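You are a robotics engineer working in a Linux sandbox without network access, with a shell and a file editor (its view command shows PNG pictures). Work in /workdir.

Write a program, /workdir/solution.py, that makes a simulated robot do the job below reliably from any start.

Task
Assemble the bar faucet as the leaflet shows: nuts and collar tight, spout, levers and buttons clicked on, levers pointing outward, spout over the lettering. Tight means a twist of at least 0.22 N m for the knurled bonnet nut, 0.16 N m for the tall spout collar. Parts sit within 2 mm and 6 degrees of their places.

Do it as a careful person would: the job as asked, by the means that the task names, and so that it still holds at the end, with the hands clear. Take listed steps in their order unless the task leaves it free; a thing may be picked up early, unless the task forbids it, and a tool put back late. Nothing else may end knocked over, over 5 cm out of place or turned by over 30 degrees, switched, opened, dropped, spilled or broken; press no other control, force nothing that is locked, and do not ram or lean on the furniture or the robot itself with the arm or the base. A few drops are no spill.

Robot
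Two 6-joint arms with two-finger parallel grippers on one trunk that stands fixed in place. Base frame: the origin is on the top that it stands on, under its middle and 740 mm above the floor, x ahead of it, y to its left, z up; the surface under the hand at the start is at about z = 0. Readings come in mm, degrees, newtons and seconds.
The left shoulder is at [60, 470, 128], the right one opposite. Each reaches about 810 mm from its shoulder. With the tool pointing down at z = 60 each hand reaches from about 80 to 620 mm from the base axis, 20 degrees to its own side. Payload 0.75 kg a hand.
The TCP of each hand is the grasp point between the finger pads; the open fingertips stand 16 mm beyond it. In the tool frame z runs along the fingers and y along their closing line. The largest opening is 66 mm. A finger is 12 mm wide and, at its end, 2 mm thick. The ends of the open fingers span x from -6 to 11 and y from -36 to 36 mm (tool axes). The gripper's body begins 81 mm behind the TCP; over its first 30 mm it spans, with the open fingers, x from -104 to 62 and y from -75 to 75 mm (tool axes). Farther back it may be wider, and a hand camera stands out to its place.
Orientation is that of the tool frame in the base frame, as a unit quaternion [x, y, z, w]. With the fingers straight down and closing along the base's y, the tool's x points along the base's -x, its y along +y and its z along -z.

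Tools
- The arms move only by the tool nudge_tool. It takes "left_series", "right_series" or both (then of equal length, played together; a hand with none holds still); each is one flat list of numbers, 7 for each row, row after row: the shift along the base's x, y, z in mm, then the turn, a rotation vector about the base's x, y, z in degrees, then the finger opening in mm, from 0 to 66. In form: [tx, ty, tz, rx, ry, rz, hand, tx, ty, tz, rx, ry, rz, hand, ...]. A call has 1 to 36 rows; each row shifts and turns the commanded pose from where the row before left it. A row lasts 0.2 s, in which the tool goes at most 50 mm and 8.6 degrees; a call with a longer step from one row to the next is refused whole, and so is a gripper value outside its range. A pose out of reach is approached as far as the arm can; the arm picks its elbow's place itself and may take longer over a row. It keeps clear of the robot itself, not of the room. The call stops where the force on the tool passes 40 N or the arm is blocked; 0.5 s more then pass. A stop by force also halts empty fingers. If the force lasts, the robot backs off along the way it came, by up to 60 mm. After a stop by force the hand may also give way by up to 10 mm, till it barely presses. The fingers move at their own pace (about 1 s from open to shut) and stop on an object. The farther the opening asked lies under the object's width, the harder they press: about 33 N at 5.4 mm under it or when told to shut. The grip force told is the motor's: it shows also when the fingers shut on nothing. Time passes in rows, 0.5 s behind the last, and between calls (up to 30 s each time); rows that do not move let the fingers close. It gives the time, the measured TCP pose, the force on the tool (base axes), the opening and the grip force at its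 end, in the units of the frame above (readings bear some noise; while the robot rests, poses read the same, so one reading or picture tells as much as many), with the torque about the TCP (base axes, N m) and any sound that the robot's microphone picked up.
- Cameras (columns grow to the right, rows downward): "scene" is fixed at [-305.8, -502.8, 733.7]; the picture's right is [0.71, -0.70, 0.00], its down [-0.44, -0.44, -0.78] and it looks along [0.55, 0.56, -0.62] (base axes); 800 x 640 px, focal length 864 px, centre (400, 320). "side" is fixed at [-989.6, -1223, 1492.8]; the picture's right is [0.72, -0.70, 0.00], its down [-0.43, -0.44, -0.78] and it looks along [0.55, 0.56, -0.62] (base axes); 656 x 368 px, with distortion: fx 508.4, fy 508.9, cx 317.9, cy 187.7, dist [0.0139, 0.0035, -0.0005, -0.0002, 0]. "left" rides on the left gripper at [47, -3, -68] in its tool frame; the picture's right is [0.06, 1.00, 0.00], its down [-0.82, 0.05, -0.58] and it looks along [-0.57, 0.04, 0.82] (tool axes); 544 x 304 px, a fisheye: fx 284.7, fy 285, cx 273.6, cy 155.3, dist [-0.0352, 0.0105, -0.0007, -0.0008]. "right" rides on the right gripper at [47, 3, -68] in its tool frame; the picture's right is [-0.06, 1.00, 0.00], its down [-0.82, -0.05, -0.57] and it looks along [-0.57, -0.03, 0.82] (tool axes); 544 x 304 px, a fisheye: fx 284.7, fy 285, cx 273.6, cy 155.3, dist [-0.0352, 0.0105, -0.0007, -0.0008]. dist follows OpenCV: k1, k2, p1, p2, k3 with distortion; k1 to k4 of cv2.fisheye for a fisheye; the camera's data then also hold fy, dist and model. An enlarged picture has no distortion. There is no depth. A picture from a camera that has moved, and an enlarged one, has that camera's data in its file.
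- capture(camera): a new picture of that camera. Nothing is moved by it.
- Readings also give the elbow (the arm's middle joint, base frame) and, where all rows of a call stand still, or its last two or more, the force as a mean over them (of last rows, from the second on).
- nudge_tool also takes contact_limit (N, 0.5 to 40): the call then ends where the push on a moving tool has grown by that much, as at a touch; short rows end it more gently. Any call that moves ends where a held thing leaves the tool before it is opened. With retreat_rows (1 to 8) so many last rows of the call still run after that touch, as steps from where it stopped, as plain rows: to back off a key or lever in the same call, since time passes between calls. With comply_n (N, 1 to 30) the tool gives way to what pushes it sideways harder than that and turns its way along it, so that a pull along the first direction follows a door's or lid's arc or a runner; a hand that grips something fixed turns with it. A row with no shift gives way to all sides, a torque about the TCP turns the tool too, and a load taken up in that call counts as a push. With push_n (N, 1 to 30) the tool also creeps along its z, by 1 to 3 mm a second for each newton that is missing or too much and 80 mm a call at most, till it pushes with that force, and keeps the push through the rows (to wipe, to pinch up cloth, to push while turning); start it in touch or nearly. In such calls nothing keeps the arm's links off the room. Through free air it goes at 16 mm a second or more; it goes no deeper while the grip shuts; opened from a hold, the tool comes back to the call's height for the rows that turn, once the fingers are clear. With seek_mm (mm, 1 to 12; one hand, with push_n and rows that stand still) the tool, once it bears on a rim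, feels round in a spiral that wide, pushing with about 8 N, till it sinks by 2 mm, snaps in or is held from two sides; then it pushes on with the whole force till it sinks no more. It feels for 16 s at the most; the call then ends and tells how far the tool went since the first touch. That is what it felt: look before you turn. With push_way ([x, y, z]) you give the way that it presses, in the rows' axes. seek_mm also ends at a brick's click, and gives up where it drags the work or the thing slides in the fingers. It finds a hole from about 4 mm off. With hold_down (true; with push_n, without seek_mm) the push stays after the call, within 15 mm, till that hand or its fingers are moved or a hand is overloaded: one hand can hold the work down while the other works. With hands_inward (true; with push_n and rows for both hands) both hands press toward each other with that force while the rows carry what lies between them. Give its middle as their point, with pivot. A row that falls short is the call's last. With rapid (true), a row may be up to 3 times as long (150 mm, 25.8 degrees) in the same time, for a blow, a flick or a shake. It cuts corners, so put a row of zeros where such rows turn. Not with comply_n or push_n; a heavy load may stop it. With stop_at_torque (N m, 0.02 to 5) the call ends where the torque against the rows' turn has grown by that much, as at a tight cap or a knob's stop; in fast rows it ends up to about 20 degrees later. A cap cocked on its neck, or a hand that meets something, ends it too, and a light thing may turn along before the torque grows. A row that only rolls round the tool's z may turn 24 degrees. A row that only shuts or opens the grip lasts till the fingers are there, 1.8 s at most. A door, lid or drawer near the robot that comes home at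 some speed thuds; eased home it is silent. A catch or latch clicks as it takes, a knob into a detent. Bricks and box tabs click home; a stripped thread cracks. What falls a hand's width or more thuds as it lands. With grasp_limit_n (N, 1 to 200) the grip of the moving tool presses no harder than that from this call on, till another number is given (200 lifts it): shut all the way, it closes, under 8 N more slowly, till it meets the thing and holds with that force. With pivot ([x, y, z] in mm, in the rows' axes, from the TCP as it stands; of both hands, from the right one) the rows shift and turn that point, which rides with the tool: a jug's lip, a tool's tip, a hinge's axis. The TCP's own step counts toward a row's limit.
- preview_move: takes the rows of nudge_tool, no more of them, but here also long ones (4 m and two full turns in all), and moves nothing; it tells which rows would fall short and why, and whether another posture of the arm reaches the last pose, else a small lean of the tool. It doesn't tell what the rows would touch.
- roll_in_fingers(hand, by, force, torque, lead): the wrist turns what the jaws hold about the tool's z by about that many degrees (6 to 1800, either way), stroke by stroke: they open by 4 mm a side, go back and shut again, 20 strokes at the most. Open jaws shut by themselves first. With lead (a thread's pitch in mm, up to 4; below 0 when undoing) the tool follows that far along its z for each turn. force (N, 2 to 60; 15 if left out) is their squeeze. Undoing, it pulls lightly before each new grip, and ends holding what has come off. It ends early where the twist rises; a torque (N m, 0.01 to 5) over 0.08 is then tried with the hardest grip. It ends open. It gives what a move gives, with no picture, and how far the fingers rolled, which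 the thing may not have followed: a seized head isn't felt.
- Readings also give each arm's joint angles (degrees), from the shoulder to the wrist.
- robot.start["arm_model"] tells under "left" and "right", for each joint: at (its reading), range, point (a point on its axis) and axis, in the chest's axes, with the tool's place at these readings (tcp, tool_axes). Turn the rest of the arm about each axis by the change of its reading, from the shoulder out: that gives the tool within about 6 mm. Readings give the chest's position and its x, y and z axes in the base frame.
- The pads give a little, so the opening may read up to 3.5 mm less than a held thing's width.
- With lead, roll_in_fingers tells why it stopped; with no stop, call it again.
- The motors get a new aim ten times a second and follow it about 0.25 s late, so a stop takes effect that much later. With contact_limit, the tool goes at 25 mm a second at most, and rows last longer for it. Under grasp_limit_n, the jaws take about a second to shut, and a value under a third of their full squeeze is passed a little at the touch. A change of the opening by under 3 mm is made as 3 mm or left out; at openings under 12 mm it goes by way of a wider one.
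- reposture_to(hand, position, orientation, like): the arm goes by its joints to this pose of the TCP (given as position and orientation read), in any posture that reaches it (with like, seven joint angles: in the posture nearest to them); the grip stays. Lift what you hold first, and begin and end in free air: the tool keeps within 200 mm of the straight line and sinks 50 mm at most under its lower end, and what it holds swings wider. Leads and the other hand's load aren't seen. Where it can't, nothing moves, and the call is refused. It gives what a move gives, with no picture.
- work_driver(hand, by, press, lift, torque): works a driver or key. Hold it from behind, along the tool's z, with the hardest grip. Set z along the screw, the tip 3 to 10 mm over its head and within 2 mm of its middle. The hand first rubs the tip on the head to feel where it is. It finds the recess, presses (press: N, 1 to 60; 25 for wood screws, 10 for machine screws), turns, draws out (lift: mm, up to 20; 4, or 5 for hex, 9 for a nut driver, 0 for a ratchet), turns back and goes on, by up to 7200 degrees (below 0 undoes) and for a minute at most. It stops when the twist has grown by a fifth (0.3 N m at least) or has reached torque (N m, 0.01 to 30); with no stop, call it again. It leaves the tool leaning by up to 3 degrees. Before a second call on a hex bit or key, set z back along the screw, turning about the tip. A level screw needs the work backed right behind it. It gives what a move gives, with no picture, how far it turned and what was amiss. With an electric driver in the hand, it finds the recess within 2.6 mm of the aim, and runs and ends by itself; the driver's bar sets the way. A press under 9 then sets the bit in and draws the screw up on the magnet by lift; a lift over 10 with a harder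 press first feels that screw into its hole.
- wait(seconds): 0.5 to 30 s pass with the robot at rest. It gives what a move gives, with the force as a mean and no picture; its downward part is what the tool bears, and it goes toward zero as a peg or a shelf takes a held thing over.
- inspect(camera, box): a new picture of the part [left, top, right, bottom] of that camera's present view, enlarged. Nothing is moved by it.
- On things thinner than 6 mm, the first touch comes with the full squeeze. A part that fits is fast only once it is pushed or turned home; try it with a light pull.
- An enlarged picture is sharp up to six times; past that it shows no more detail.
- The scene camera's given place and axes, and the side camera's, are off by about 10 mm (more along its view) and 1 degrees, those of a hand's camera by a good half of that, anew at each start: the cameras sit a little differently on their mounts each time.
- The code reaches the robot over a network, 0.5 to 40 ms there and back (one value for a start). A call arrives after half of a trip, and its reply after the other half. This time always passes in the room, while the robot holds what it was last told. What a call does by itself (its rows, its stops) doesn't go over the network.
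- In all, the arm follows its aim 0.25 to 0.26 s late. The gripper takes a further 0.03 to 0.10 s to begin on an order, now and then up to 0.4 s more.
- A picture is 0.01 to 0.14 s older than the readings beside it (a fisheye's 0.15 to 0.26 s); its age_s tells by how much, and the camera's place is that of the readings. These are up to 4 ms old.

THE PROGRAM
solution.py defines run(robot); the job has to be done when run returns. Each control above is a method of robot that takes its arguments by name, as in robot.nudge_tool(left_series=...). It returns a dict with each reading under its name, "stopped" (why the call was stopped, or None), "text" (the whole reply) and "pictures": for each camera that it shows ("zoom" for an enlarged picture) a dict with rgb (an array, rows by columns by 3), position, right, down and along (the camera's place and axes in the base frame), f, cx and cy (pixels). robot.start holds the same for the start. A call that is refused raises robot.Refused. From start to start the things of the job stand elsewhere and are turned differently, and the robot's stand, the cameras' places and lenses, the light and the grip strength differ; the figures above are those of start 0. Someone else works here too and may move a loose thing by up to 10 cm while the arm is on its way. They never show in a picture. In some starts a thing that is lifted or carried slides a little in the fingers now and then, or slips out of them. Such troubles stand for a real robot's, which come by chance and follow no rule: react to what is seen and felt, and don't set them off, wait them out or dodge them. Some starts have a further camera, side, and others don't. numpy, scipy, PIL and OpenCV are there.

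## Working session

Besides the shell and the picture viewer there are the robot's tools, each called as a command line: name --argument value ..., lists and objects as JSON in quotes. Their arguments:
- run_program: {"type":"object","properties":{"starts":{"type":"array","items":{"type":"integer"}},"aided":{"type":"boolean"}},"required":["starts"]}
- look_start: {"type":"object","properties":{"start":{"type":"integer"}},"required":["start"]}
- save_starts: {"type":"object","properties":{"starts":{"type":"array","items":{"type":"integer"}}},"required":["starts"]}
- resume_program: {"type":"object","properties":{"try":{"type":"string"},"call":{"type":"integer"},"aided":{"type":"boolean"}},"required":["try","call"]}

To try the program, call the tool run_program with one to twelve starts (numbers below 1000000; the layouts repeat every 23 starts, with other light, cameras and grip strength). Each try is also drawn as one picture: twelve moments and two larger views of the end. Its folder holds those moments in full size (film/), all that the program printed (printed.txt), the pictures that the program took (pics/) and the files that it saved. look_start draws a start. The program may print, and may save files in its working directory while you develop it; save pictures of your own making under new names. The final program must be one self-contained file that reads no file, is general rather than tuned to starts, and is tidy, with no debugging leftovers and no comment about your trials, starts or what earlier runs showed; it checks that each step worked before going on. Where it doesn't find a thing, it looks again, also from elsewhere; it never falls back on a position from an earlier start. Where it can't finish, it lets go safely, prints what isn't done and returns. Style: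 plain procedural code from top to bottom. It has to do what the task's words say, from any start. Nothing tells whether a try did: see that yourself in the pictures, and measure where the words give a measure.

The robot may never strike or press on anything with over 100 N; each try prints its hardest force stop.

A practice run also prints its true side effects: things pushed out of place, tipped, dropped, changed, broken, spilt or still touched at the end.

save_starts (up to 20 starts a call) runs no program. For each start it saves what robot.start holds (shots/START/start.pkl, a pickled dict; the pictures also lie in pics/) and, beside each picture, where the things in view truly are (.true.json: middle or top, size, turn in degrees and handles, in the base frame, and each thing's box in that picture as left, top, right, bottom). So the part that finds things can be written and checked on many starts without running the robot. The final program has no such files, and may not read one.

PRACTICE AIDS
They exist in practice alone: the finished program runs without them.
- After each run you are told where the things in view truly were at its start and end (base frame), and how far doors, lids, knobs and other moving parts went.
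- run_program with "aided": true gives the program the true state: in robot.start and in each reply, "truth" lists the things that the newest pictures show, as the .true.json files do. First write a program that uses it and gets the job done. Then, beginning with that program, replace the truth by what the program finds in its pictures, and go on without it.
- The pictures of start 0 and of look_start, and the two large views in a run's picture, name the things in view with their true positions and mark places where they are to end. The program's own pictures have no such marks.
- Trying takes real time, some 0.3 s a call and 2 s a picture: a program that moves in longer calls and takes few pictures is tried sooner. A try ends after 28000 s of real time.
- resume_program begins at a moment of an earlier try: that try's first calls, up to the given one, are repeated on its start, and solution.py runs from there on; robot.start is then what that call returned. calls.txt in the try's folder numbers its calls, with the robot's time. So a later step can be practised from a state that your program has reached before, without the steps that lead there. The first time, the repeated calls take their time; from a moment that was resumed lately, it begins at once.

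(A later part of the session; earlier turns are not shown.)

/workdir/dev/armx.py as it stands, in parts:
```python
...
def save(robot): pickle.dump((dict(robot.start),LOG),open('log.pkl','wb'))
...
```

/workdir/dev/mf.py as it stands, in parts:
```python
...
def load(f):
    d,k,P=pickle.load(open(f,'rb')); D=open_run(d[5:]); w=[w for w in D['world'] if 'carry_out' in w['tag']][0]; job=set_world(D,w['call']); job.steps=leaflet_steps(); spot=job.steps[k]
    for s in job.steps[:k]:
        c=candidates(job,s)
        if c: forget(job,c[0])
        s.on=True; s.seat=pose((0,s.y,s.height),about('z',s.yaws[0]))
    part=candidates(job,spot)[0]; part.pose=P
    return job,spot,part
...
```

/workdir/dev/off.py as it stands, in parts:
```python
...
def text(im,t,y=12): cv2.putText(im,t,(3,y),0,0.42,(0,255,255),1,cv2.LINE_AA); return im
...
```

View /workdir/runs/050_start372/film.png

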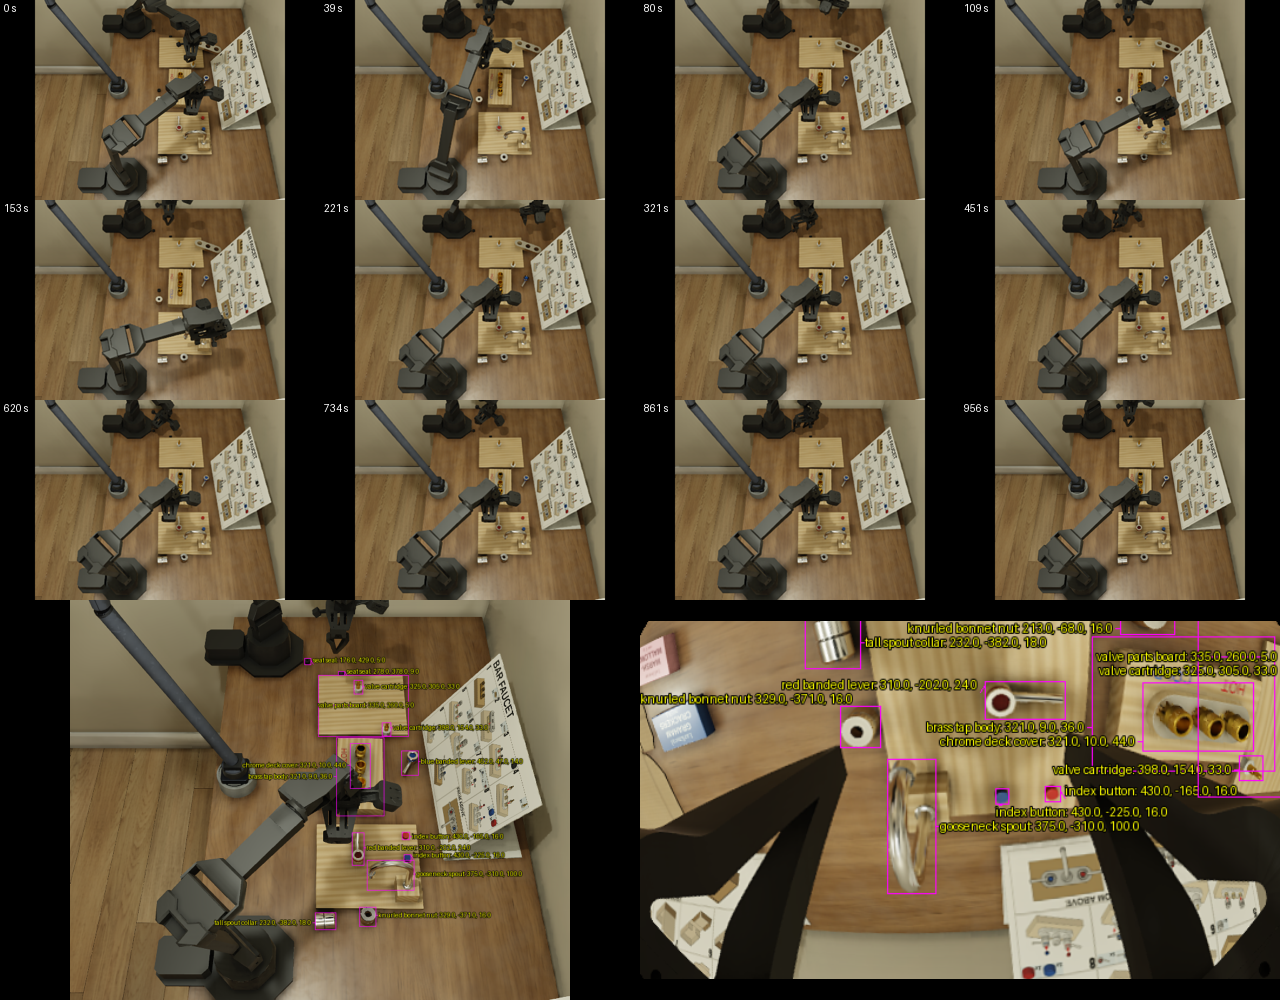

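```bash
cd /workdir && sed -n 1,205p src/70_handle.py
```

```text
# ---------------------------------------------------------------- picking up and setting down

STEEPEST = 58
UPSIDE_DOWN = pose(rotation=DOWN)
FINGERTIP = np.array([3.5, 0, 15])


def in_axes(rotation, covariance):
    both = np.kron(np.eye(2), rotation)
    return both @ covariance @ both.T


def sight_part(arm, part, covariance, earlier=()):
    """Look at a loose part and correct its pose; gives the picture."""
    view = look(arm, middle_of(part), KINDS[part.kind].reach + 22)
    found = fit([view], MODELS[part.kind], part.pose, covariance, 5, 0.45)
    if found is None or found.score < 0.3:
        lose(arm.job, part, f"the {part.kind} is no longer there")
    part.pose = refine([*earlier, view], MODELS[part.kind], found.pose, part.pose, covariance).pose
    return view


def examine(arm, part):
    """Look at a loose part from close by, from two sides where it may be leaning, and at what lies around it."""
    job, reach = arm.job, KINDS[part.kind].reach
    make_way_for(arm)
    arm.opening = WIDE_OPEN
    travel(arm, viewpoint(arm, middle_of(part), 145 + reach))
    if part.kind == "spout":
        view = sight_part(arm, part, spread(5, 2, 3, 5))
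    else:
        view = look(arm, middle_of(part), reach + 32)
        found = identify(job, view, part.pose[:3, 3], part)
        forget(job, part)
        if found:
            note(job, found)
        if not found or (found.kind, found.colour) != (part.kind, part.colour):
            lose(job, part, f"the {part.kind} is no longer there")
        # A button looks the same from both ends.
        if part.kind == "button" and found.pose[:3, 2] @ part.pose[:3, 2] < -0.5:
            found.pose = found.pose @ UPSIDE_DOWN
        part = found
    scan(arm)
    weed(job)
    if not on_level_ground(job, part):
        travel(arm, viewpoint(arm, middle_of(part), 145 + reach, heading(arm) + 120))
        sight, doubt = unit(part.pose[:3, 3] - view.pose[:3, 3]), spread(0.7, 0.7, 6, 5)
        doubt[:3, :3] += 7 ** 2 * np.outer(sight, sight)
        sight_part(arm, part, doubt, [view])
    return part


def pinched(part, in_hand):
    """Whether a part that lies so in the hand touches both pads."""
    pads = [(3.5, side * KINDS[part.kind].width / 2, 10) for side in (-1, 1)]
    return cKDTree(apply(in_hand, SKINS[part.kind])).query(pads)[0].max() < 8


def fit_held(views, part, tool, slack):
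    """Find a held part in pictures: nearly as it lay in the fingers, or else slid and swung between them. Gives its pose."""
    guess, best, clearest = tool @ part.in_hand, None, 0
    for slide, swing, tries in ((2.5, 6, 6), (6, 20, 16)):
        doubt = in_axes(tool[:3, :3], np.diag(np.r_[slide, slack, slide, np.radians([1, swing, 2])] ** 2))
        doubt[3:, 3:] += np.outer(guess[:3, 2], guess[:3, 2]) * (swing * DEGREE) ** 2 * (part.kind == "spout")
        found = fit(views, HELD_MODELS[part.kind], guess, doubt, tries)
        if found and (found.score - 0.25) * found.count ** 0.5 > clearest and pinched(part, inverse(tool) @ found.pose):
            best, clearest = found.pose, (found.score - 0.19) * found.count ** 0.5
            if found.score > 0.45:
                break
    return best


def sight_held(arm):
    """Look how a part lies between the fingers; tells whether it was seen. The spout is too near the lens for that."""
    part = arm.held
    if part.kind == "spout":
        return False
    view = look(arm, apply(tool_pose(arm), part.in_hand[:3, 3]), KINDS[part.kind].reach + 22)
    found = fit_held([view], part, view.tool, 0.5)
    if found is not None:
        part.in_hand = inverse(view.tool) @ found
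    return found is not None


def ease(arm, tree, goal, hand, offset):
    """The cost of going to a tool pose from some way off; infinite where there is no room."""
    room, height = room_at(arm, tree, goal, hand)
    if room > 2 and height > 1.5:
        room = min(room, room_at(arm, tree, pose(offset) @ goal, hand)[0], 22)
        if room > 2:
            joints = joints_for(arm, pose(offset) @ goal) / DEGREE
            stretch = np.interp(joints[ELBOW], (26, 38, 50), (120, 3, 0)) + np.interp(joints[WRIST], (12, 25, 35), (25, 3, 0))
            return 150 / room + np.interp(abs(joints[5]), (0, 158, 170), (0, 6.3, 25)) + 0.05 * abs(joints[3]) + stretch
    return np.inf


def way_in(part, goal):
    """From where the hand comes to grip a part: from above, but to the spout from under its arch."""
    return -60 * goal[:3, 2] if part.kind == "spout" else 38 * UP


def grip_ways(kind_name, up):
    """The yaws of the grips on a part that has this side up, and their pitches, each with the height at which it is pinched."""
    spec, level = KINDS[kind_name], np.degrees(np.arctan2(up[1], up[0])) + np.array([0, 180])
    yaws, pitches, hold = spec.yaws, spec.pitches, spec.hold
    if kind_name == "spout":
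        return yaws, [(pitch, hold) for pitch in pitches + (72, 90, 110) * bool(up[2] < 0.7)]
    if spec.yaws is ANY_WAY and up[2] < -np.cos(10 * DEGREE):
        yaws, pitches = ANY_WAY[::2], (130, -130, 150, -150, 180)
    elif spec.yaws is ANY_WAY and up[2] < np.cos(10 * DEGREE):
        yaws, pitches = level, sorted({*pitches, *range(-180, 180, 15), 40, -40, 130, -130})
    elif kind_name == "lever" and up[2] < -0.7:
        yaws, pitches, hold = (-40, 40, 140, 220), (135, -135), 9
    elif kind_name == "lever" and up[2] < 0.7:
        holds = {40: 9, 50: 9, 70: 11, 90: 12, 110: 12, 125: 13}
        return level, [(side * pitch, hold) for pitch, hold in holds.items() for side in (1, -1)]
    if kind_name == "cartridge":
        # Slanted fingers have to pass its flange.
        return yaws, [(pitch, np.interp(abs(pitch), (0, 30, 65, 90), (hold, 3.3, 3.8, 5.5))) for pitch in pitches if abs(pitch) <= 90]
    return yaws, [(pitch, hold * np.clip(2 * np.cos(pitch * DEGREE), -1, 1)) for pitch in pitches]


def times_tried(job, goal):
    """How often a grip at about this tool pose has been tried."""
    return sum(abs(twist_between(tried, goal) * np.repeat([1, 40], 3)).max() < 15 for tried in job.tried_grips)


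def grips(arm, part, frame, rim=0, spare=20):
    """The grips that the arm has room for on a part that lies so, best first: tool poses in the part's axes.
    The fingers stay over the rim's height; they open by so much more than the part's width, and by less where it is tight."""
    spec, up = KINDS[part.kind], frame[2, :3]
    opening = min(spec.width + spare, WIDE_OPEN)
    tree, hand = obstacles(arm.job, but=part), hand_balls(opening)
    choices, own = [], cKDTree(SKINS[part.kind])
    for yaw, (pitch, hold), shift in product(*grip_ways(part.kind, up), spec.shifts):
        grip = pose((0, shift, hold), about("z", yaw) @ about("y", pitch) @ DOWN) @ pose(-spec.pinch)
        tips = apply(frame @ grip, hand[hand[:, 2] > 0, :3])
        grip = pose(up * np.clip(2.5 - (tips[:, 2] - np.maximum(floor_at(arm.job, tips), rim)).min(), 0, 2.5)) @ grip
        steepness = angle_between(-grip[:3, 2], up)
        if steepness < STEEPEST and (own.query(apply(grip, HAND_BALLS[:, :3]))[0] > HAND_BALLS[:, 3] + 8).all():
            cost = ease(arm, tree, frame @ grip, hand, way_in(part, frame @ grip)) + 0.5 * abs(pitch) + 0.2 * steepness
            cost += 0.015 * shift ** 2 + 40 * (abs(pitch) > STEEPEST) + (20 - spare)
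            # A collar that the camera sees end-on does not show how it hangs in the fingers.
            cost += 15 * (part.kind == "collar" and angle_between(apply(grip, arm.mount[:3, 3]), UP) < 22)
            cost += 30 * times_tried(arm.job, frame @ grip)
            choices.append(Record(cost=cost, pose=grip, slant=abs(pitch), opening=opening))
    choices = sorted((choice for choice in choices if choice.cost < np.inf), key=lambda choice: choice.cost)
    return choices if choices or spare < 20 else grips(arm, part, frame, rim, 9)


def ways_down(arm, tree, frame, yaws, part, in_hand, over):
    """The costs and yaws at which a part, held so, can be brought down to the frame, best first."""
    hand = hand_balls(KINDS[part.kind].width + 12)
    goals = {yaw: pose(frame[:3, 3], about("z", yaw) @ frame[:3, :3]) @ inverse(in_hand) for yaw in yaws}
    return sorted((ease(arm, tree, goal, hand, UP * over), yaw) for yaw, goal in goals.items())


def take_hold(arm, part, grip):
    """Come at a part, correcting its pose twice on the way, and shut the fingers on it."""
    spec, offset = KINDS[part.kind], way_in(part, part.pose @ grip.pose)
    arm.opening = grip.opening
    arm.job.tried_grips.append(part.pose @ grip.pose)
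    travel(arm, pose(offset) @ part.pose @ grip.pose)
    first = sight_part(arm, part, spread(3, 1.5, 1.5, 3))
    lower(arm, pose(unit(offset) * (min(spec.half - spec.hold, 8) + 8)) @ part.pose @ grip.pose, spec.pinch, 2.5, unit(offset))
    sight_part(arm, part, spread(1.5, 1.2, 1.5, 2), [first])
    lower(arm, part.pose @ grip.pose, spec.pinch, 1.3, unit(offset))
    leeway = 5 + 1.5 * max(times_tried(arm.job, part.pose @ grip.pose) - 1, 0)
    need(np.linalg.norm(miss(arm, part.pose @ grip.pose, spec.pinch)) < leeway, f"the fingers cannot get at the {part.kind}")
    set_fingers(arm, 0, grasp_limit_n=spec.squeeze)
    part.home, part.in_hand = part.pose, inverse(tool_pose(arm)) @ part.pose
    part.in_hand[1, 3] -= apply(part.in_hand, apply(grip.pose, spec.pinch))[1]
    if abs(arm.width - spec.width + 1) > 4:
        lose(arm.job, part, f"the fingers missed the {part.kind}")
    forget(arm.job, part)
    arm.held = part


def lift(arm):
    """Lift a part that was just gripped; a standing spout is drawn out along its stem."""
    if arm.held.kind == "spout" and arm.held.pose[2, 2] > 0.9:
        move(arm, pose(arm.held.pose[:3, 2] * 60) @ tool_pose(arm), 8)
    else:
        rise(arm, 35)
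    sight_held(arm)


def draw_back(arm, distance):
    """Draw the empty hand back along its fingers."""
    goal = tool_pose(arm) @ pose((0, 0, -distance))
    if joints_for(arm, goal) is None:
        rise(arm, distance)
    else:
        move(arm, goal, 15)


def let_go(arm):
    """Open the fingers and leave; they are centred on the spout's tube first, so as not to drag it up."""
    part, arm.held, here = arm.held, None, tool_pose(arm)
    set_fingers(arm, arm.width + 13)
    if part.kind == "spout":
        lower(arm, here, np.zeros(3), 2.5, -here[:3, 2])
        draw_back(arm, 60)
    else:
```

```bash
cd /workdir/runs/050_start372 && ls pics | sed -n 215,300p | tr '\n' ' '; cat pics/$(ls pics | grep json | sed -n 125p); sed -n 236,330p calls.txt | tr '\n' ';'
```

```text
185_zoom.json 185_zoom.png 188_left.json 188_left.png 189_zoom.json 189_zoom.png 190_zoom.json 190_zoom.png 192_left.json 192_left.png 193_zoom.json 193_zoom.png 195_zoom.json 195_zoom.png 196_left.json 196_left.png 198_zoom.json 198_zoom.png 199_zoom.json 199_zoom.png 201_zoom.json 201_zoom.png 204_zoom.json 204_zoom.png 208_zoom.json 208_zoom.png 214_zoom.json 214_zoom.png 217_zoom.json 217_zoom.png 219_zoom.json 219_zoom.png 222_zoom.json 222_zoom.png 223_zoom.json 223_zoom.png 235_zoom.json 235_zoom.png 236_zoom.json 236_zoom.png 238_zoom.json 238_zoom.png 239_left.json 239_left.png 240_zoom.json 240_zoom.png 241_zoom.json 241_zoom.png 244_zoom.json 244_zoom.png 247_zoom.json 247_zoom.png 252_zoom.json 252_zoom.png 254_zoom.json 254_zoom.png 255_zoom.json 255_zoom.png 259_zoom.json 259_zoom.png 269_zoom.json 269_zoom.png 270_zoom.json 270_zoom.png 274_zoom.json 274_zoom.png 275_left.json 275_left.png 278_zoom.json 278_zoom.png 281_zoom.json 281_zoom.png 292_zoom.json 292_zoom.png 307_right.json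 307_right.png 308_zoom.json 308_zoom.png 311_zoom.json 311_zoom.png 312_left.json 312_left.png 315_zoom.json 315_zoom.png 318_zoom.json 318_zoom.png {"position": [314.1, 54.3, 168.0], "right": [0.9987, 0.0462, -0.0235], "down": [0.0507, -0.78, 0.6237], "along": [0.0106, -0.624, -0.7813], "f": 379.5, "cx": 210.7, "cy": 282.0, "age_s": 0.164}236 310.7 s inspect;237 310.8 s inspect;238 321.0 s nudge_tool;239 323.7 s nudge_tool;240 323.7 s inspect;241 325.0 s capture;242 333.1 s nudge_tool;243 336.0 s nudge_tool;244 336.0 s inspect;245 343.2 s nudge_tool;246 343.2 s inspect;247 344.0 s nudge_tool;248 344.7 s nudge_tool;249 345.5 s nudge_tool;250 346.2 s nudge_tool;251 346.9 s nudge_tool;252 347.6 s nudge_tool;253 349.1 s nudge_tool;254 350.1 s nudge_tool;255 350.8 s nudge_tool;256 351.7 s nudge_tool;257 351.7 s inspect;258 352.5 s nudge_tool;259 353.2 s nudge_tool;260 354.0 s nudge_tool;261 354.7 s nudge_tool;262 355.6 s nudge_tool;263 356.3 s nudge_tool;264 357.0 s nudge_tool;265 357.8 s nudge_tool;266 358.5 s nudge_tool;267 359.2 s nudge_tool;268 361.5 s nudge_tool;269 366.8 s nudge_tool;270 370.0 s nudge_tool;271 370.0 s capture;272 370.0 s inspect;273 375.7 s nudge_tool;274 378.8 s nudge_tool;275 378.8 s inspect;276 380.1 s capture;277 386.2 s nudge_tool;278 386.2 s inspect;279 395.2 s nudge_tool;280 397.3 s nudge_tool;281 397.3 s inspect;282 398.2 s nudge_tool;283 398.9 s nudge_tool;284 399.6 s nudge_tool;285 400.3 s nudge_tool;286 401.1 s nudge_tool;287 401.8 s nudge_tool;288 402.5 s nudge_tool;289 403.2 s nudge_tool;290 403.9 s nudge_tool;291 404.7 s nudge_tool;292 404.7 s inspect;293 405.5 s nudge_tool;294 406.2 s nudge_tool;295 406.9 s nudge_tool;296 407.6 s nudge_tool;297 408.4 s nudge_tool;298 409.1 s nudge_tool;299 409.8 s nudge_tool;300 410.5 s nudge_tool;301 411.3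 s nudge_tool;302 412.0 s nudge_tool;303 414.3 s nudge_tool;304 419.3 s nudge_tool;305 422.8 s nudge_tool;306 422.8 s capture;307 422.8 s inspect;308 428.6 s nudge_tool;309 431.7 s nudge_tool;310 431.7 s inspect;311 433.1 s capture;312 439.2 s nudge_tool;313 439.2 s inspect;314 448.2 s nudge_tool;315 450.5 s nudge_tool;316 450.5 s inspect;317 451.3 s nudge_tool;318 452.1 s nudge_tool;319 452.8 s nudge_tool;320 453.5 s nudge_tool;321 454.2 s nudge_tool;322 454.9 s nudge_tool;323 455.7 s nudge_tool;324 456.4 s nudge_tool;325 457.1 s nudge_tool;326 457.8 s nudge_tool;327 457.8 s inspect;328 458.6 s nudge_tool;329 459.4 s nudge_tool;330 460.1 s nudge_tool;
```

```bash
cd /workdir && ls src; cat src/50_*.py | sed -n 1,330p
```

```text
00_head.py
10_geometry.py
20_arm.py
30_vision.py
40_models.py
45_parts.py
50_calibrate.py
60_plan.py
65_survey.py
70_handle.py
80_mount.py
90_run.py

# ---------------------------------------------------------------- calibrating each arm on its fingers and on the tap body

SIGHT = np.array([-0.33, 0.0, 0.94])
# Six joint offsets, the twist of the camera's mount, and the body's x, y and yaw.
CALIBRATION_DOUBT = np.r_[np.radians([0.6, 0.8, 0.8, 2.5, 2.5, 2.5]), 6, 6, 6, np.radians([0.7] * 3), 40, 40, 0.3]
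# Yaw, lean and distance of the pictures taken for it.
CALIBRATION_VIEWS = [(0, 0, 250), (40, 0, 180), (85, 0, 200), (60, 20, 360), (20, 25, 180), (-30, 10, 240), (-80, 0, 190),
                     (-20, 0, 150)]


def tool_rotation(arm, place, yaw, lean):
    """Fingers down, turned by the yaw and pointing away from the arm's base by the lean."""
    outward = unit((place - arm.pivots[0]) * [1, 1, 0])
    return turn(np.cross(outward, UP) * lean * DEGREE) @ about("z", yaw) @ DOWN


def vantage(arm, place, distance, yaw, lean):
    """The tool pose from which the camera sees the place clear of the fingers."""
    rotation = tool_rotation(arm, place, yaw, lean)
    return pose(place - rotation @ (arm.mount[:3, 3] + distance * SIGHT), rotation)


def face(arm, place, distance, yaw, lean=0):
    """Go straight to a vantage, leaning further outward if it is out of reach."""
    goals = [vantage(arm, place, distance, yaw, lean + more) for more in range(0, 50, 5)]
    move(arm, next((goal for goal in goals if joints_for(arm, goal) is not None), goals[0]))


def body_at(x, y, yaw):
    return pose((x, y, PORT_TOP), turn(UP * yaw))


def finger_model(width):
    edges = []
    for side in (-1, 1):
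        corners = np.array([[15.3, 16.9, -19.8], [8.6, 1.1, 14.7], [8.6, -0.1, 14.7], [-1.6, -0.1, 14.7], [-14.4, 3.5, -19.8]])
        corners = (corners + [0, width / 2, 0]) * [1, side, 1]
        edges += [line(corners[0], corners[1], 16), line(corners[2], corners[3], 10), line(corners[3], corners[4], 16)]
    return make_model(edges)


def calibration_gap(arm, state, sighting):
    """The twist from where a picture shows the fingers or the body to where the calibration has them."""
    tool = forward(arm, sighting.joints + state[:6])[0]
    seen = tool @ twisted(arm.given_mount, state[6:12]) @ sighting.relative
    return twist_between(seen, tool if sighting.fingers else body_at(*state[12:]))


def calibration_slopes(arm, state, sighting):
    gap = calibration_gap(arm, state, sighting)
    steps = CALIBRATION_DOUBT * 1e-3
    return gap, np.transpose([calibration_gap(arm, state + step, sighting) - gap for step in np.diag(steps)]) / steps


def adjust(arm, calibration):
    """Fit the arm's offsets, the camera's mount and the body's place to all sightings so far."""
    state = calibration.state
    for _ in range(3):
        information = np.diag(CALIBRATION_DOUBT ** -2.0)
        pull = -information @ np.r_[state[:12], np.zeros(3)]
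        for sighting in calibration.sightings:
            gap, slopes = calibration_slopes(arm, state, sighting)
            sighting.misfit = gap @ sighting.weight @ gap
            weight = sighting.weight / (1 + sighting.misfit / 20 * (sighting.passes > 1))
            information += slopes.T @ weight @ slopes
            pull -= slopes.T @ weight @ gap
            sighting.passes += 1
        state = state + np.linalg.solve(information, pull)
    calibration.state, calibration.doubt = state, np.linalg.inv(information)
    calibration.body = body_at(*state[12:])
    arm.offsets, arm.mount = state[:6].copy(), twisted(arm.given_mount, state[6:12])


def add_sighting(arm, calibration, view, model, guess, fingers=False):
    """Fit a model where the calibration expects it and, if it is there, learn from it."""
    sighting = Record(joints=view.joints, relative=inverse(view.pose) @ guess, fingers=fingers, passes=0)
    slopes = calibration_slopes(arm, calibration.state, sighting)[1]
    floor = spread(0.25, 0.25, 0.08, 0.08)
    found = fit([view], model, guess, 1.5 * slopes @ calibration.doubt @ slopes.T + 9 * floor, *((30, 0.8) if fingers else (5, 0.6)))
    if found is None or found.score < 0.4 or found.count < 60:
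        return False
    sighting.relative = inverse(view.pose) @ found.pose
    sighting.weight = np.linalg.inv(np.linalg.inv(found.information + 1e-6 * np.eye(6)) + floor)
    calibration.sightings.append(sighting)
    adjust(arm, calibration)
    return True


def sight_fingers(arm, calibration):
    view = look(arm, tool_pose(arm)[:3, 3], 60)
    view.mask[:] = 0
    return add_sighting(arm, calibration, view, finger_model(arm.width), view.tool, fingers=True)


def spot_body(view):
    """The x, y and yaw at which a picture shows a row of three brass ports."""
    image, seen = top_view(view, PORT_TOP - 12)
    seen &= np.linalg.norm(CELLS - view.pose[:2, 3], axis=2) < 1.2 * view.pose[2, 3]
    warmth = (image[..., 0] + image[..., 1]) / 2 - image[..., 2]
    frame = best_rectangle(np.clip(warmth - np.median(warmth[seen]), 0, 0.7) * seen, (14, 64), 14, range(-45, 46, 3))
    return (*frame[:2, 3], np.arctan2(frame[1, 0], frame[0, 0]))


def calibrate(arm):
    """Find the arm's joint offsets and its camera's mount from pictures; gives the tap body's x, y and yaw."""
    for first_yaw in (0, 30, -30, 60):
        arm.offsets, arm.mount = np.zeros(6), arm.given_mount
        calibration = Record(state=np.zeros(15), doubt=np.diag(CALIBRATION_DOUBT ** 2), sightings=[])
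        face(arm, np.array([290.0, 0, 50]), 290, -arm.outward * first_yaw)
        spot = sight_fingers(arm, calibration) and spot_body(look(arm))
        if not spot:
            continue
        calibration.state[12:] = spot
        calibration.doubt[12:, 12:] = np.diag([5, 5, 3 * DEGREE]) ** 2
        body = body_at(*spot)
        if not add_sighting(arm, calibration, look(arm, apply(body, (0, 0, -20)), 140), BARE_BODY, body):
            continue
        for index, (yaw, lean, distance) in enumerate(CALIBRATION_VIEWS):
            body = calibration.body
            face(arm, apply(body, (-15, 25 * arm.outward, -20)), distance, -arm.outward * yaw, lean)
            add_sighting(arm, calibration, look(arm, apply(body, (-10, 0, -20)), 110), BARE_BODY, body)
            if index % 3 == 0:
                sight_fingers(arm, calibration)
        good = [sighting.fingers for sighting in calibration.sightings if sighting.misfit < 25]
        if good.count(True) >= 2 and good.count(False) >= 6:
            return calibration.state[12:]
    need(False, "the tap body was not found")


def rebase(arm, seen, agreed):
    """Turn and shift the arm's model so that it has the tap body where both arms agree it is."""
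    arm.offsets[0] += (agreed[2] - seen[2]) * arm.axes[0, 2]
    base = arm.pivots[0]
    arm.shift = body_at(*agreed)[:3, 3] - base - turn(UP * (agreed[2] - seen[2])) @ (body_at(*seen)[:3, 3] - base)
    arm.pivots, arm.home = arm.pivots + arm.shift, pose(arm.shift) @ arm.home
```

```bash
cd /workdir && cat src/20_arm.py; sed -n 1,200p src/60_plan.py
```

```text
# ---------------------------------------------------------------- arms

JOINTS = [0, 1, 3, 4, 5, 6]
WAIST, SHOULDER, ELBOW, WRIST = 0, 1, 2, 4
FRICTION = np.radians([0.14, 1.1, 0.33, 0.0, 0.17, 0.15])
STIFFNESS = np.array([0.8, 4.3, 4.0, 0.2, 0.63, 0.2]) / DEGREE
SAG = np.radians([0, 1.15, 0.65, 0, 0, 0])
WIDE_OPEN = 66.0


def make_arm(job, side):
    start = job.robot.start
    model = start["arm_model"][side]
    chest = np.round(start["chest position"])
    arm = Record(job=job, side=side, outward=1 if side == "left" else -1, opening=WIDE_OPEN, held=None,
                 offsets=np.zeros(6), shift=np.zeros(3), lag=np.zeros(6), table=np.zeros(3),
                 zero=np.radians(model["at"])[JOINTS],
                 limits=np.radians(np.array(model["range"])[JOINTS] + [4, -4]),
                 pivots=np.array(model["point"])[JOINTS] + chest,
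                 axes=unit(np.array(model["axis"])[JOINTS]),
                 home=pose(model["tcp"] + chest, nearest_rotation(np.transpose(model["tool_axes"]))))
    arm.limits[[WAIST, SHOULDER, ELBOW, WRIST], 0] = np.radians([-70, -40, 26, 12])
    arm.limits[WAIST, 1] = np.radians(130)
    read(arm, start)
    arm.given_mount = arm.mount = inverse(tool_pose(arm)) @ camera_pose(start["pictures"][side])
    arm.lens = make_view(arm, start["pictures"][side])
    return arm


def forward(arm, joints):
    """Tool pose, its Jacobian and the joints' pivots."""
    frame, axes, pivots = np.eye(4), [], []
    for axis, pivot, angle in zip(arm.axes, arm.pivots, joints - arm.zero):
        axes.append(frame[:3, :3] @ axis)
        pivots.append(apply(frame, pivot))
        rotation = turn(axis * angle)
        frame = frame @ pose(pivot - rotation @ pivot, rotation)
    tool, axes, pivots = frame @ arm.home, np.array(axes), np.array(pivots)
    return tool, np.hstack([np.cross(axes, tool[:3, 3] - pivots), axes]).T, pivots


def solve(arm, goal, joints):
    """Joint angles near the given ones that reach the goal, or None."""
    for _ in range(25):
        tool, jacobian, _ = forward(arm, joints)
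        step = np.linalg.lstsq(jacobian, twist_between(tool, goal), rcond=None)[0]
        size = abs(step).max()
        joints = joints + step * min(1, 0.4 / (size + 1e-9))
        if size < 1e-3:
            return joints
    return None


def joints_for(arm, goal):
    """True joint angles, elbow up and within their limits, that reach the goal, or None."""
    outward = goal[:3, 3] - arm.pivots[0]
    joints = np.radians([0, 10, 90, 0, 80, 0.0])
    joints[0] = np.arctan2(outward[1], outward[0]) * arm.axes[0, 2]
    tool, jacobian, _ = forward(arm, joints)
    joints[5] = twist_between(tool, goal)[3:] @ jacobian[3:, 5]
    joints = solve(arm, goal, joints)
    if joints is None:
        return None
    joints = (joints + np.pi) % (2 * np.pi) - np.pi
    low, high = arm.limits.T + arm.offsets
    return joints if (joints > low).all() and (joints < high).all() else None


def tool_pose(arm):
    return forward(arm, arm.joints + arm.offsets)[0]


def heading(arm):
    """The tool's yaw in degrees, as tool_rotation takes it."""
    return np.degrees(np.arctan2(*-tool_pose(arm)[1::-1, 0]))


def nearest_arm(job, place):
    return min(job.arms, key=lambda arm: np.linalg.norm((place - arm.pivots[0])[:2]))


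def other_arm(arm):
    return next(other for other in arm.job.arms if other is not arm)


def read(arm, reply):
    """Take the arm's joint angles, its grip and the torques on its joints from a reply."""
    joints = np.radians(reply[arm.side + "_joint angles"])[JOINTS]
    tool, jacobian, pivots = forward(arm, joints)
    rows = np.vstack([np.eye(6) / DEGREE, jacobian[:3]])
    gap = np.r_[np.zeros(6), reply[arm.side + "_position"] + arm.shift - tool[:3, 3]]
    arm.joints = joints + np.linalg.lstsq(rows, gap, rcond=None)[0]
    arm.width = reply[arm.side + "_width"]
    moments = np.cross(pivots[WRIST] - pivots, reply[arm.side + "_ft_force"]) / 1000 + reply[arm.side + "_wrist_torque"]
    arm.torques = (jacobian[3:].T * moments).sum(1)


def call(job, control, **arguments):
    reply = getattr(job.robot, control)(**arguments)
    for arm in job.arms:
        read(arm, reply)
    # A part snaps or clicks as it goes home, and pops as it comes off again.
    for sound in re.findall("snap|click|pop", str(reply.get("heard"))):
        job.clicked = sound != "pop"
    return reply


def send(arm, rows, **options):
    """Play rows of shift and turn with the arm's present opening."""
    for first in range(0, len(rows), 36):
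        series = [float(value) for row in rows[first:first + 36] for value in (*row, arm.opening)]
        reply = call(arm.job, "nudge_tool", **{arm.side + "_series": series}, **options)
        if reply["stopped"]:
            break
    if "force on the tool" in str(reply["stopped"]):
        # The motors now aim at where the arm is.
        arm.lag = SAG.copy()
    if arm.held and (arm.width < KINDS[arm.held.kind].width - 6 or "left the tool" in str(reply["stopped"])):
        lost, arm.held = arm.held, None
        arm.job.lost_at = arm.job.dropped_at = apply(tool_pose(arm), lost.in_hand[:3, 3])
        need(False, f"the {lost.kind} slipped out of the fingers")
    return reply


def rows_between(arm, commands):
    """Rows that take the arm's command through a series of joint angles."""
    tools, rows = [forward(arm, joints)[0] for joints in commands], []
    for first, second in zip(tools, tools[1:]):
        step = twist_between(first, second) / np.repeat([1, DEGREE], 3)
        count = int(max(np.linalg.norm(step[:3]) / 48, np.linalg.norm(step[3:]) / 8.4)) + 1
        rows += [step / count] * count
    return rows


def command(arm):
    """The joint angles that the motors aim at, reckoned from how the joints last moved and what they bear."""
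    for joint, torques, slack in ((SHOULDER, (-23.5, -2, 3.8, 25), 0.6), (ELBOW, (-22, -1.8, 1.8, 22), 0.45)):
        felt = np.interp(arm.torques[joint], torques, FRICTION[joint] * np.array([1, 1, -1, -1]) + np.radians([5, 0, 0, -5]))
        if abs(felt - arm.lag[joint]) > slack * DEGREE:
            arm.lag[joint] = felt
    return arm.joints + arm.lag - SAG


def follow(arm, path, rest=3):
    """Run through a path of true joint angles, adding what each joint's friction swallows where it turns back."""
    last, commands = arm.joints + arm.offsets, [command(arm)]
    for joints in path:
        arm.lag = np.where(abs(joints - last) > 0.02 * DEGREE, np.sign(joints - last) * FRICTION, arm.lag)
        last = joints
        commands.append(joints - arm.offsets + arm.lag - SAG)
    return send(arm, rows_between(arm, commands) + [np.zeros(6)] * rest)


def bear_down(arm, force):
    """Set the motors' aims so that the fingertips press straight down with this force; none takes the load off."""
    tool, jacobian, _ = forward(arm, arm.joints + arm.offsets)
    torques = -force / 1000 * (jacobian[2] + np.cross(jacobian[3:].T, 12 * tool[:3, 2])[:, 2])
    start, arm.lag = command(arm), torques / STIFFNESS + np.clip(torques / 0.5, -1, 1) * FRICTION
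    return send(arm, rows_between(arm, np.linspace(start, arm.joints + arm.lag - SAG, 5)) + [np.zeros(6)] * 2)


def roll(arm, degrees, step, **options):
    """Turn the tool about its own z, clockwise as seen from behind it."""
    count = int(abs(degrees) / step) + 1
    row = np.r_[0, 0, 0, forward(arm, command(arm))[0][:3, 2] * degrees / count]
    return send(arm, [row] * count + [np.zeros(6)] * 2, **options)


def straight_path(arm, start, end, speed=36.0):
    """Joint angles that take the tool along a straight line, at up to so many millimetres a row."""
    here, there = (forward(arm, joints)[0][:3, 3] for joints in (start, end))
    count = int(1.4 * max(np.linalg.norm(there - here) / speed, abs(end - start).max() / (8 * DEGREE))) + 1
    path = []
    for share in (1 - np.cos(np.arange(1, count + 1) * np.pi / count)) / 2:
        blend = start + share * (end - start)
        joints = solve(arm, pose(here + share * (there - here), forward(arm, blend)[0][:3, :3]), blend)
        path.append(np.clip(blend if joints is None else joints, *(arm.limits.T + arm.offsets)))
    return path


def move(arm, goal, speed=36.0):
    end = joints_for(arm, goal)
    need(end is not None, f"the {arm.side} arm cannot reach there")
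    return follow(arm, straight_path(arm, arm.joints + arm.offsets, end, speed))


def miss(arm, goal, tip):
    """How far a point of the tool is from where it is to be."""
    return apply(goal, tip) - apply(tool_pose(arm), tip)


def inch(arm, goal, tip):
    """One short, exact step for a point of the tool; the sticky shoulder is spared where a slight lean will do."""
    joints = arm.joints + arm.offsets
    tool, jacobian, _ = forward(arm, joints)
    jacobian[:3] += np.cross(jacobian[3:].T, tool[:3, :3] @ tip).T
    error = twist_between(tool @ pose(tip), goal @ pose(tip))
    step = np.linalg.solve(jacobian, error)
    need(abs(step[[WAIST, SHOULDER, ELBOW]]).max() < 15 * DEGREE, f"the {arm.side} arm cannot reach there")
    sliding = step[SHOULDER] > 0 and arm.lag[SHOULDER] > 0.7 * DEGREE
    if not sliding and abs(step[SHOULDER]) < 1.2 * DEGREE:
        jacobian[:, SHOULDER] = 0
        weights = np.diag([1, 1, 1, 10, 10, 10.0])
        step = np.linalg.lstsq(weights @ jacobian, weights @ error, rcond=None)[0]
    count = int(np.linalg.norm(error[:3]) / 5) + 1
    return follow(arm, [joints + step * (row + 1) / count for row in range(count)], rest=1)


def lower(arm, goal, tip, tolerance=1.0, back=UP):
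    """Come down to the goal from the given side in ever shorter steps, correcting sideways at each."""
    for _ in range(10):
        error = miss(arm, goal, tip)
        gap = -error @ back
        if gap < 1.2 and np.linalg.norm(error + gap * back) < tolerance:
            return True
        left = 0.4 * gap - 1 if gap > 5 else min(gap, 0)
        if inch(arm, pose(back * left) @ goal, tip)["stopped"]:
            break
    return False


def set_fingers(arm, opening, **options):
    arm.opening = min(opening, WIDE_OPEN)
    return send(arm, [np.zeros(6)] * 2, **options)


def camera_pose(picture):
    return pose(picture["position"], nearest_rotation(np.transpose([picture[key] for key in ("right", "down", "along")])))


# ---------------------------------------------------------------- keeping clear of things

# A wall stands to the left, at job.wall; to the right lies other people's work.
NEAREST_WALL, SIDE_LIMIT = 575.0, 630.0
# With the elbow straighter than this, the joints' friction reads as a large force.
BENT = 40 * DEGREE
# Balls that hold the gripper's body and the wrist, in tool axes: x, y, z, radius.
HAND_BALLS = np.array([(-10, y, -92, 26) for y in np.linspace(-56, 56, 7)]
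                      + [(51, 0, -76, 18), (30, 0, -95, 20), (-50, 0, -110, 26), (-78, 0, -112, 28), (-100, 0, -116, 28),
                         (0, 0, -130, 40), (0, 0, -165, 40), (0, 0, -200, 42)])


def hand_balls(opening, held=None):
    """Balls that hold the fingers, the hand and its load, in tool axes."""
    sections = np.vstack([np.linspace(first, second, count, endpoint=False)
                          for first, second, count in zip(FINGER, FINGER[1:], (7, 2, 3))])
    fingers = [(x, side * (opening / 2 + y), z, 0) for z, low, high, inner, outer in sections
               for x in np.linspace(low, high, 3) for y in (inner, outer) for side in (-1, 1)]
    load = surface(MODELS[held.kind], held.in_hand)[::4] if held else np.zeros((0, 3))
    return np.vstack([fingers, HAND_BALLS, np.c_[load, np.zeros(len(load))]])


def arm_balls(arm, joints, hand):
    """The hand's balls and those of the forearm and the broad upper arm, in the base frame."""
    tool, jacobian, pivots = forward(arm, joints)
    hinge = jacobian[3:, SHOULDER]
    corner = pivots[SHOULDER] + 0.98 * turn(hinge * -11.3 * DEGREE) @ (pivots[ELBOW] - pivots[SHOULDER])
    links = np.vstack([np.linspace(pivots[ELBOW], pivots[WRIST], 8), corner + 25 * hinge, corner - 25 * hinge])
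    return np.vstack([np.c_[apply(tool, hand[:, :3]), hand[:, 3]], np.c_[links, np.full(len(links), 26)]])


def floor_at(job, points, body=True):
    """Height of the table, or of the board or block on it, under each point."""
    height = np.zeros(len(points))
    for slab in job.slabs + [Record(pose=raised(job.body, BLOCK_TOP), half=BLOCK_HALF)] * body:
        inside = (abs(apply(inverse(slab.pose), points)[:, :2]) < slab.half).all(1)
        height = np.maximum(height, inside * slab.pose[2, 3])
    return height


def obstacles(job, but=None, port=None):
    """Points on everything but one part, or but the stack on the port at this y."""
    points = job.fixtures + [apply(job.body, np.vstack(block_edges())[:, :3])]
    points += [surface(MODELS[part.kind], part.pose) for part in job.loose if part is not but]
    if port is None:
        points.append(surface(BARE_BODY, job.body))
    points += [surface(MODELS[spot.kind], job.body @ spot.seat) for spot in job.steps
               if spot.on and (port is None or spot.y != port and spot.kind != "cover")]
    return cKDTree(np.vstack(points))


def clearance(arm, tree, joints, hand):
    """The least room between the arm and the things, the wall or its own base, and its least height over the floor."""
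    balls = arm_balls(arm, joints, hand)
    centres, radii = balls[:, :3], balls[:, 3]
    room = np.min([tree.query(centres, distance_upper_bound=100)[0], arm.job.wall - centres[:, 1], SIDE_LIMIT + centres[:, 1]], 0)
    x, y, z = (apply(forward(arm, joints - arm.offsets)[0], hand[:, :3]) - arm.pivots[0] * [1, 1, 0]).T
    from_base = (np.maximum(np.hypot(x, y) - 103 - 0.2 * z, z - 90) - hand[:, 3]).min()
    # The robot itself holds the hand off its base, so a tight fit there may be tried.
    from_base = max(from_base, 4 + from_base / 3)
    return min((room - radii).min(), from_base, 50), (centres[:, 2] - radii - floor_at(arm.job, centres)).min()


def room_at(arm, tree, goal, hand):
    """The clearance of the arm at a tool pose; negative where it cannot go."""
    joints = joints_for(arm, goal)
    return (-100, -100) if joints is None else clearance(arm, tree, joints, hand)


def lifted(arm, joints, height, radius=0):
    """Joint angles that hold the tool at this height over where it is, or farther out at this radius, leaning if need be."""
    tool = forward(arm, joints)[0]
    span = (tool[:3, 3] - arm.pivots[0]) * [1, 1, 0]
    place = tool[:3, 3] + UP * max(height - tool[2, 3], 0) + unit(span) * max(radius - np.linalg.norm(span), 0)
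    ways = [joints_for(arm, pose(place, turn(np.cross(unit(span), UP) * lean * DEGREE) @ tool[:3, :3])) for lean in range(0, 60, 5)]
    return max((way for way in ways if way is not None), key=lambda way: min(way[ELBOW], joints[ELBOW] - DEGREE, BENT), default=joints)


def rise(arm, height):
    start = arm.joints + arm.offsets
    return follow(arm, straight_path(arm, start, lifted(arm, start, tool_pose(arm)[2, 3] + height), 15))


def route(arm, end):
    """A path to these joint angles that rises over whatever is in the way and reaches out where the elbow would meet the wall."""
    start = arm.joints + arm.offsets
    tree, hand = obstacles(arm.job), hand_balls(max(arm.width, arm.opening), arm.held)

    def room(joints):
        return min(clearance(arm, tree, joints, hand))

    enough, choices = min(20, room(start) - 2, room(end) - 2), []
    for height, radius in product((0, 130, 170, 210, 250, 290), (0, 330)):
        stops = [start, lifted(arm, start, height, radius), lifted(arm, end, height, radius), end]
        legs = [straight_path(arm, first, second) if abs(first - second).max() > 0.01 else []
                for first, second in zip(stops, stops[1:])]
        near, far = (min(map(room, leg), default=50) for leg in (legs[0] + legs[2], legs[1]))
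        choices.append(Record(spare=min(near - enough, far - 20), least=min(near, far), path=sum(legs, []) or [end]))
        if choices[-1].spare >= 0:
            break
    choices = [choice for choice in choices if choice.least > min(enough, 0) - 10]
    need(choices, f"the {arm.side} arm has no clear way there")
    return max(choices, key=lambda choice: choice.spare).path


def travel(arm, goal):
    end = joints_for(arm, goal)
    need(end is not None, f"the {arm.side} arm cannot reach there")
    follow(arm, route(arm, end))
    need(np.linalg.norm(miss(arm, goal, np.zeros(3))) < 22, f"the {arm.side} arm was held up on its way")


def viewpoint(arm, place, distance, yaw=None):
    """A vantage with room around it and a bent elbow, as upright and as near to the given yaw, or the present one, as can be."""
    tree, hand = obstacles(arm.job), hand_balls(max(arm.width, arm.opening), arm.held)
    yaw, choices = heading(arm) if yaw is None else yaw, []
    ways = product((0, 40, 90, 150), (0, 10, 20, 30, 45, -15, -30), range(-180, 180, 30))
    for farther, lean, change in sorted(ways, key=lambda way: way[0] + 2.5 * abs(way[1]) + 0.45 * abs(way[2])):
        goal = vantage(arm, place, distance + farther, yaw + change, lean)
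        sight = np.linspace(place + ring(9, 4, count=6)[:, :3], apply(goal, arm.mount[:3, 3]), 30)[2:].reshape(-1, 3)
        choices.append((min(room_at(arm, tree, goal, hand)), goal))
        if choices[-1][0] > 22 and (sight[:, 2] > floor_at(arm.job, sight)).all() and joints_for(arm, goal)[ELBOW] > BENT:
            return goal
    room, goal = max(choices, key=lambda choice: min(choice[0], 22))
    need(room > 8, f"the {arm.side} arm has no room to look there")
    return goal


def park(arm):
    if np.linalg.norm(tool_pose(arm)[:3, 3] - parking(arm)[:3, 3]) > 40:
        travel(arm, parking(arm))


def parking(arm):
    return pose((260, 260 * arm.outward, 260), DOWN)


def make_way_for(arm):
    park(other_arm(arm))
```

```bash
cd /workdir && python - <<'E'
import json,glob,os
from PIL import Image, ImageDraw
fs=sorted(glob.glob('runs/050_start372/pics/*_zoom.json'))
sel=[]
for f in fs:
    n=int(os.path.basename(f)[:3])
    if 238<=n<=480:
        j=json.load(open(f)); print(n,j['position'],[round(a,2) for a in j['along']],[round(a,2) for a in j['right']],round(j['f']))
        sel.append(f)
im=Image.new('RGB',(6*260,3*260))
for i,f in enumerate(sel[:18]):
    p=Image.open(f.replace('.json','.png')).convert('RGB'); p.thumbnail((260,260)); ImageDraw.Draw(p).text((3,3),os.path.basename(f)[:3],fill=(255,0,0))
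    im.paste(p,(i%6*260,i//6*260))
im.save('m0.png')
E
```

```text
238 [166.1, 55.1, 157.7] [0.42, -0.43, -0.8] [0.66, 0.75, -0.07] 868
240 [165.9, 55.2, 157.3] [0.41, -0.43, -0.8] [0.66, 0.75, -0.06] 498
241 [165.6, 55.0, 157.1] [0.41, -0.43, -0.8] [0.66, 0.75, -0.06] 482
244 [200.8, 42.9, 126.5] [0.02, -0.61, -0.79] [1.0, 0.08, -0.03] 866
247 [202.3, 44.6, 99.8] [0.03, -0.61, -0.79] [1.0, 0.09, -0.03] 683
252 [201.9, 44.2, 124.0] [0.03, -0.62, -0.79] [1.0, 0.09, -0.04] 593
254 [295.3, 98.6, 185.3] [0.29, -0.53, -0.79] [0.84, 0.54, -0.05] 370
255 [295.3, 98.6, 185.3] [0.29, -0.53, -0.79] [0.84, 0.54, -0.05] 598
259 [293.0, 97.8, 170.5] [0.29, -0.52, -0.8] [0.83, 0.55, -0.05] 602
269 [291.9, 97.7, 215.2] [0.29, -0.53, -0.8] [0.84, 0.55, -0.06] 378
270 [291.9, 97.7, 215.2] [0.29, -0.53, -0.8] [0.84, 0.55, -0.06] 1326
274 [261.6, 379.9, 141.1] [-0.67, 0.26, -0.7] [-0.43, -0.9, 0.08] 914
278 [183.7, 486.6, 191.6] [0.16, -0.47, -0.87] [0.82, 0.55, -0.15] 1468
281 [145.7, 433.5, 133.8] [0.37, -0.17, -0.91] [0.41, 0.91, -0.01] 922
292 [147.2, 434.0, 112.6] [0.34, -0.17, -0.92] [0.42, 0.91, -0.02] 764
308 [209.0, -35.4, 293.5] [0.64, 0.09, -0.76] [-0.01, 0.99, 0.11] 394
311 [144.9, 376.4, 202.7] [0.3, 0.33, -0.89] [-0.55, 0.83, 0.12] 1126
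315 [263.9, 345.7, 110.4] [-0.66, 0.52, -0.54] [-0.74, -0.6, 0.32] 1164
318 [171.5, 422.3, 135.0] [0.14, 0.01, -0.99] [-0.1, 1.0, -0.01] 959
329 [170.1, 423.1, 134.0] [0.15, 0.01, -0.99] [-0.1, 1.0, -0.01] 956
345 [216.9, 7.9, 304.1] [0.59, -0.15, -0.79] [0.42, 0.9, 0.15] 406
349 [146.3, 378.3, 200.9] [0.3, 0.33, -0.9] [-0.55, 0.82, 0.12] 1126
352 [265.3, 346.8, 111.9] [-0.67, 0.52, -0.54] [-0.73, -0.6, 0.32] 1170
355 [170.6, 423.0, 137.1] [0.15, 0.0, -0.99] [-0.1, 1.0, -0.01] 975
367 [170.1, 423.5, 136.2] [0.15, 0.01, -0.99] [-0.1, 1.0, -0.01] 962
383 [212.3, -4.2, 301.2] [0.62, -0.08, -0.78] [0.3, 0.94, 0.14] 406
386 [144.2, 378.0, 200.5] [0.3, 0.34, -0.89] [-0.56, 0.82, 0.12] 1127
389 [264.3, 346.6, 112.5] [-0.66, 0.52, -0.54] [-0.73, -0.6, 0.32] 1179
393 [167.5, 424.6, 135.7] [0.15, -0.07, -0.99] [0.42, 0.91, -0.0] 964
404 [166.3, 425.1, 133.5] [0.15, -0.07, -0.99] [0.42, 0.91, -0.0] 952
420 [209.9, -11.2, 300.4] [0.63, -0.03, -0.77] [0.21, 0.97, 0.13] 406
423 [143.4, 378.8, 201.4] [0.3, 0.32, -0.9] [-0.55, 0.83, 0.11] 1120
426 [264.8, 345.1, 112.3] [-0.66, 0.52, -0.54] [-0.73, -0.6, 0.32] 1180
429 [170.9, 426.6, 134.0] [0.15, -0.01, -0.99] [-0.09, 1.0, -0.02] 947
441 [169.7, 426.9, 133.1] [0.15, -0.01, -0.99] [-0.09, 1.0, -0.02] 936
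456 [225.8, 25.6, 307.2] [0.53, -0.25, -0.81] [0.59, 0.79, 0.14] 406
460 [146.1, 375.9, 198.4] [0.29, 0.33, -0.9] [-0.55, 0.82, 0.13] 1120
463 [264.8, 346.4, 112.4] [-0.66, 0.52, -0.54] [-0.73, -0.6, 0.32] 1177
466 [167.2, 424.5, 136.0] [0.15, -0.06, -0.99] [0.42, 0.91, 0.01] 967
477 [165.9, 425.1, 134.5] [0.16, -0.06, -0.99] [0.42, 0.91, 0.01] 962
```

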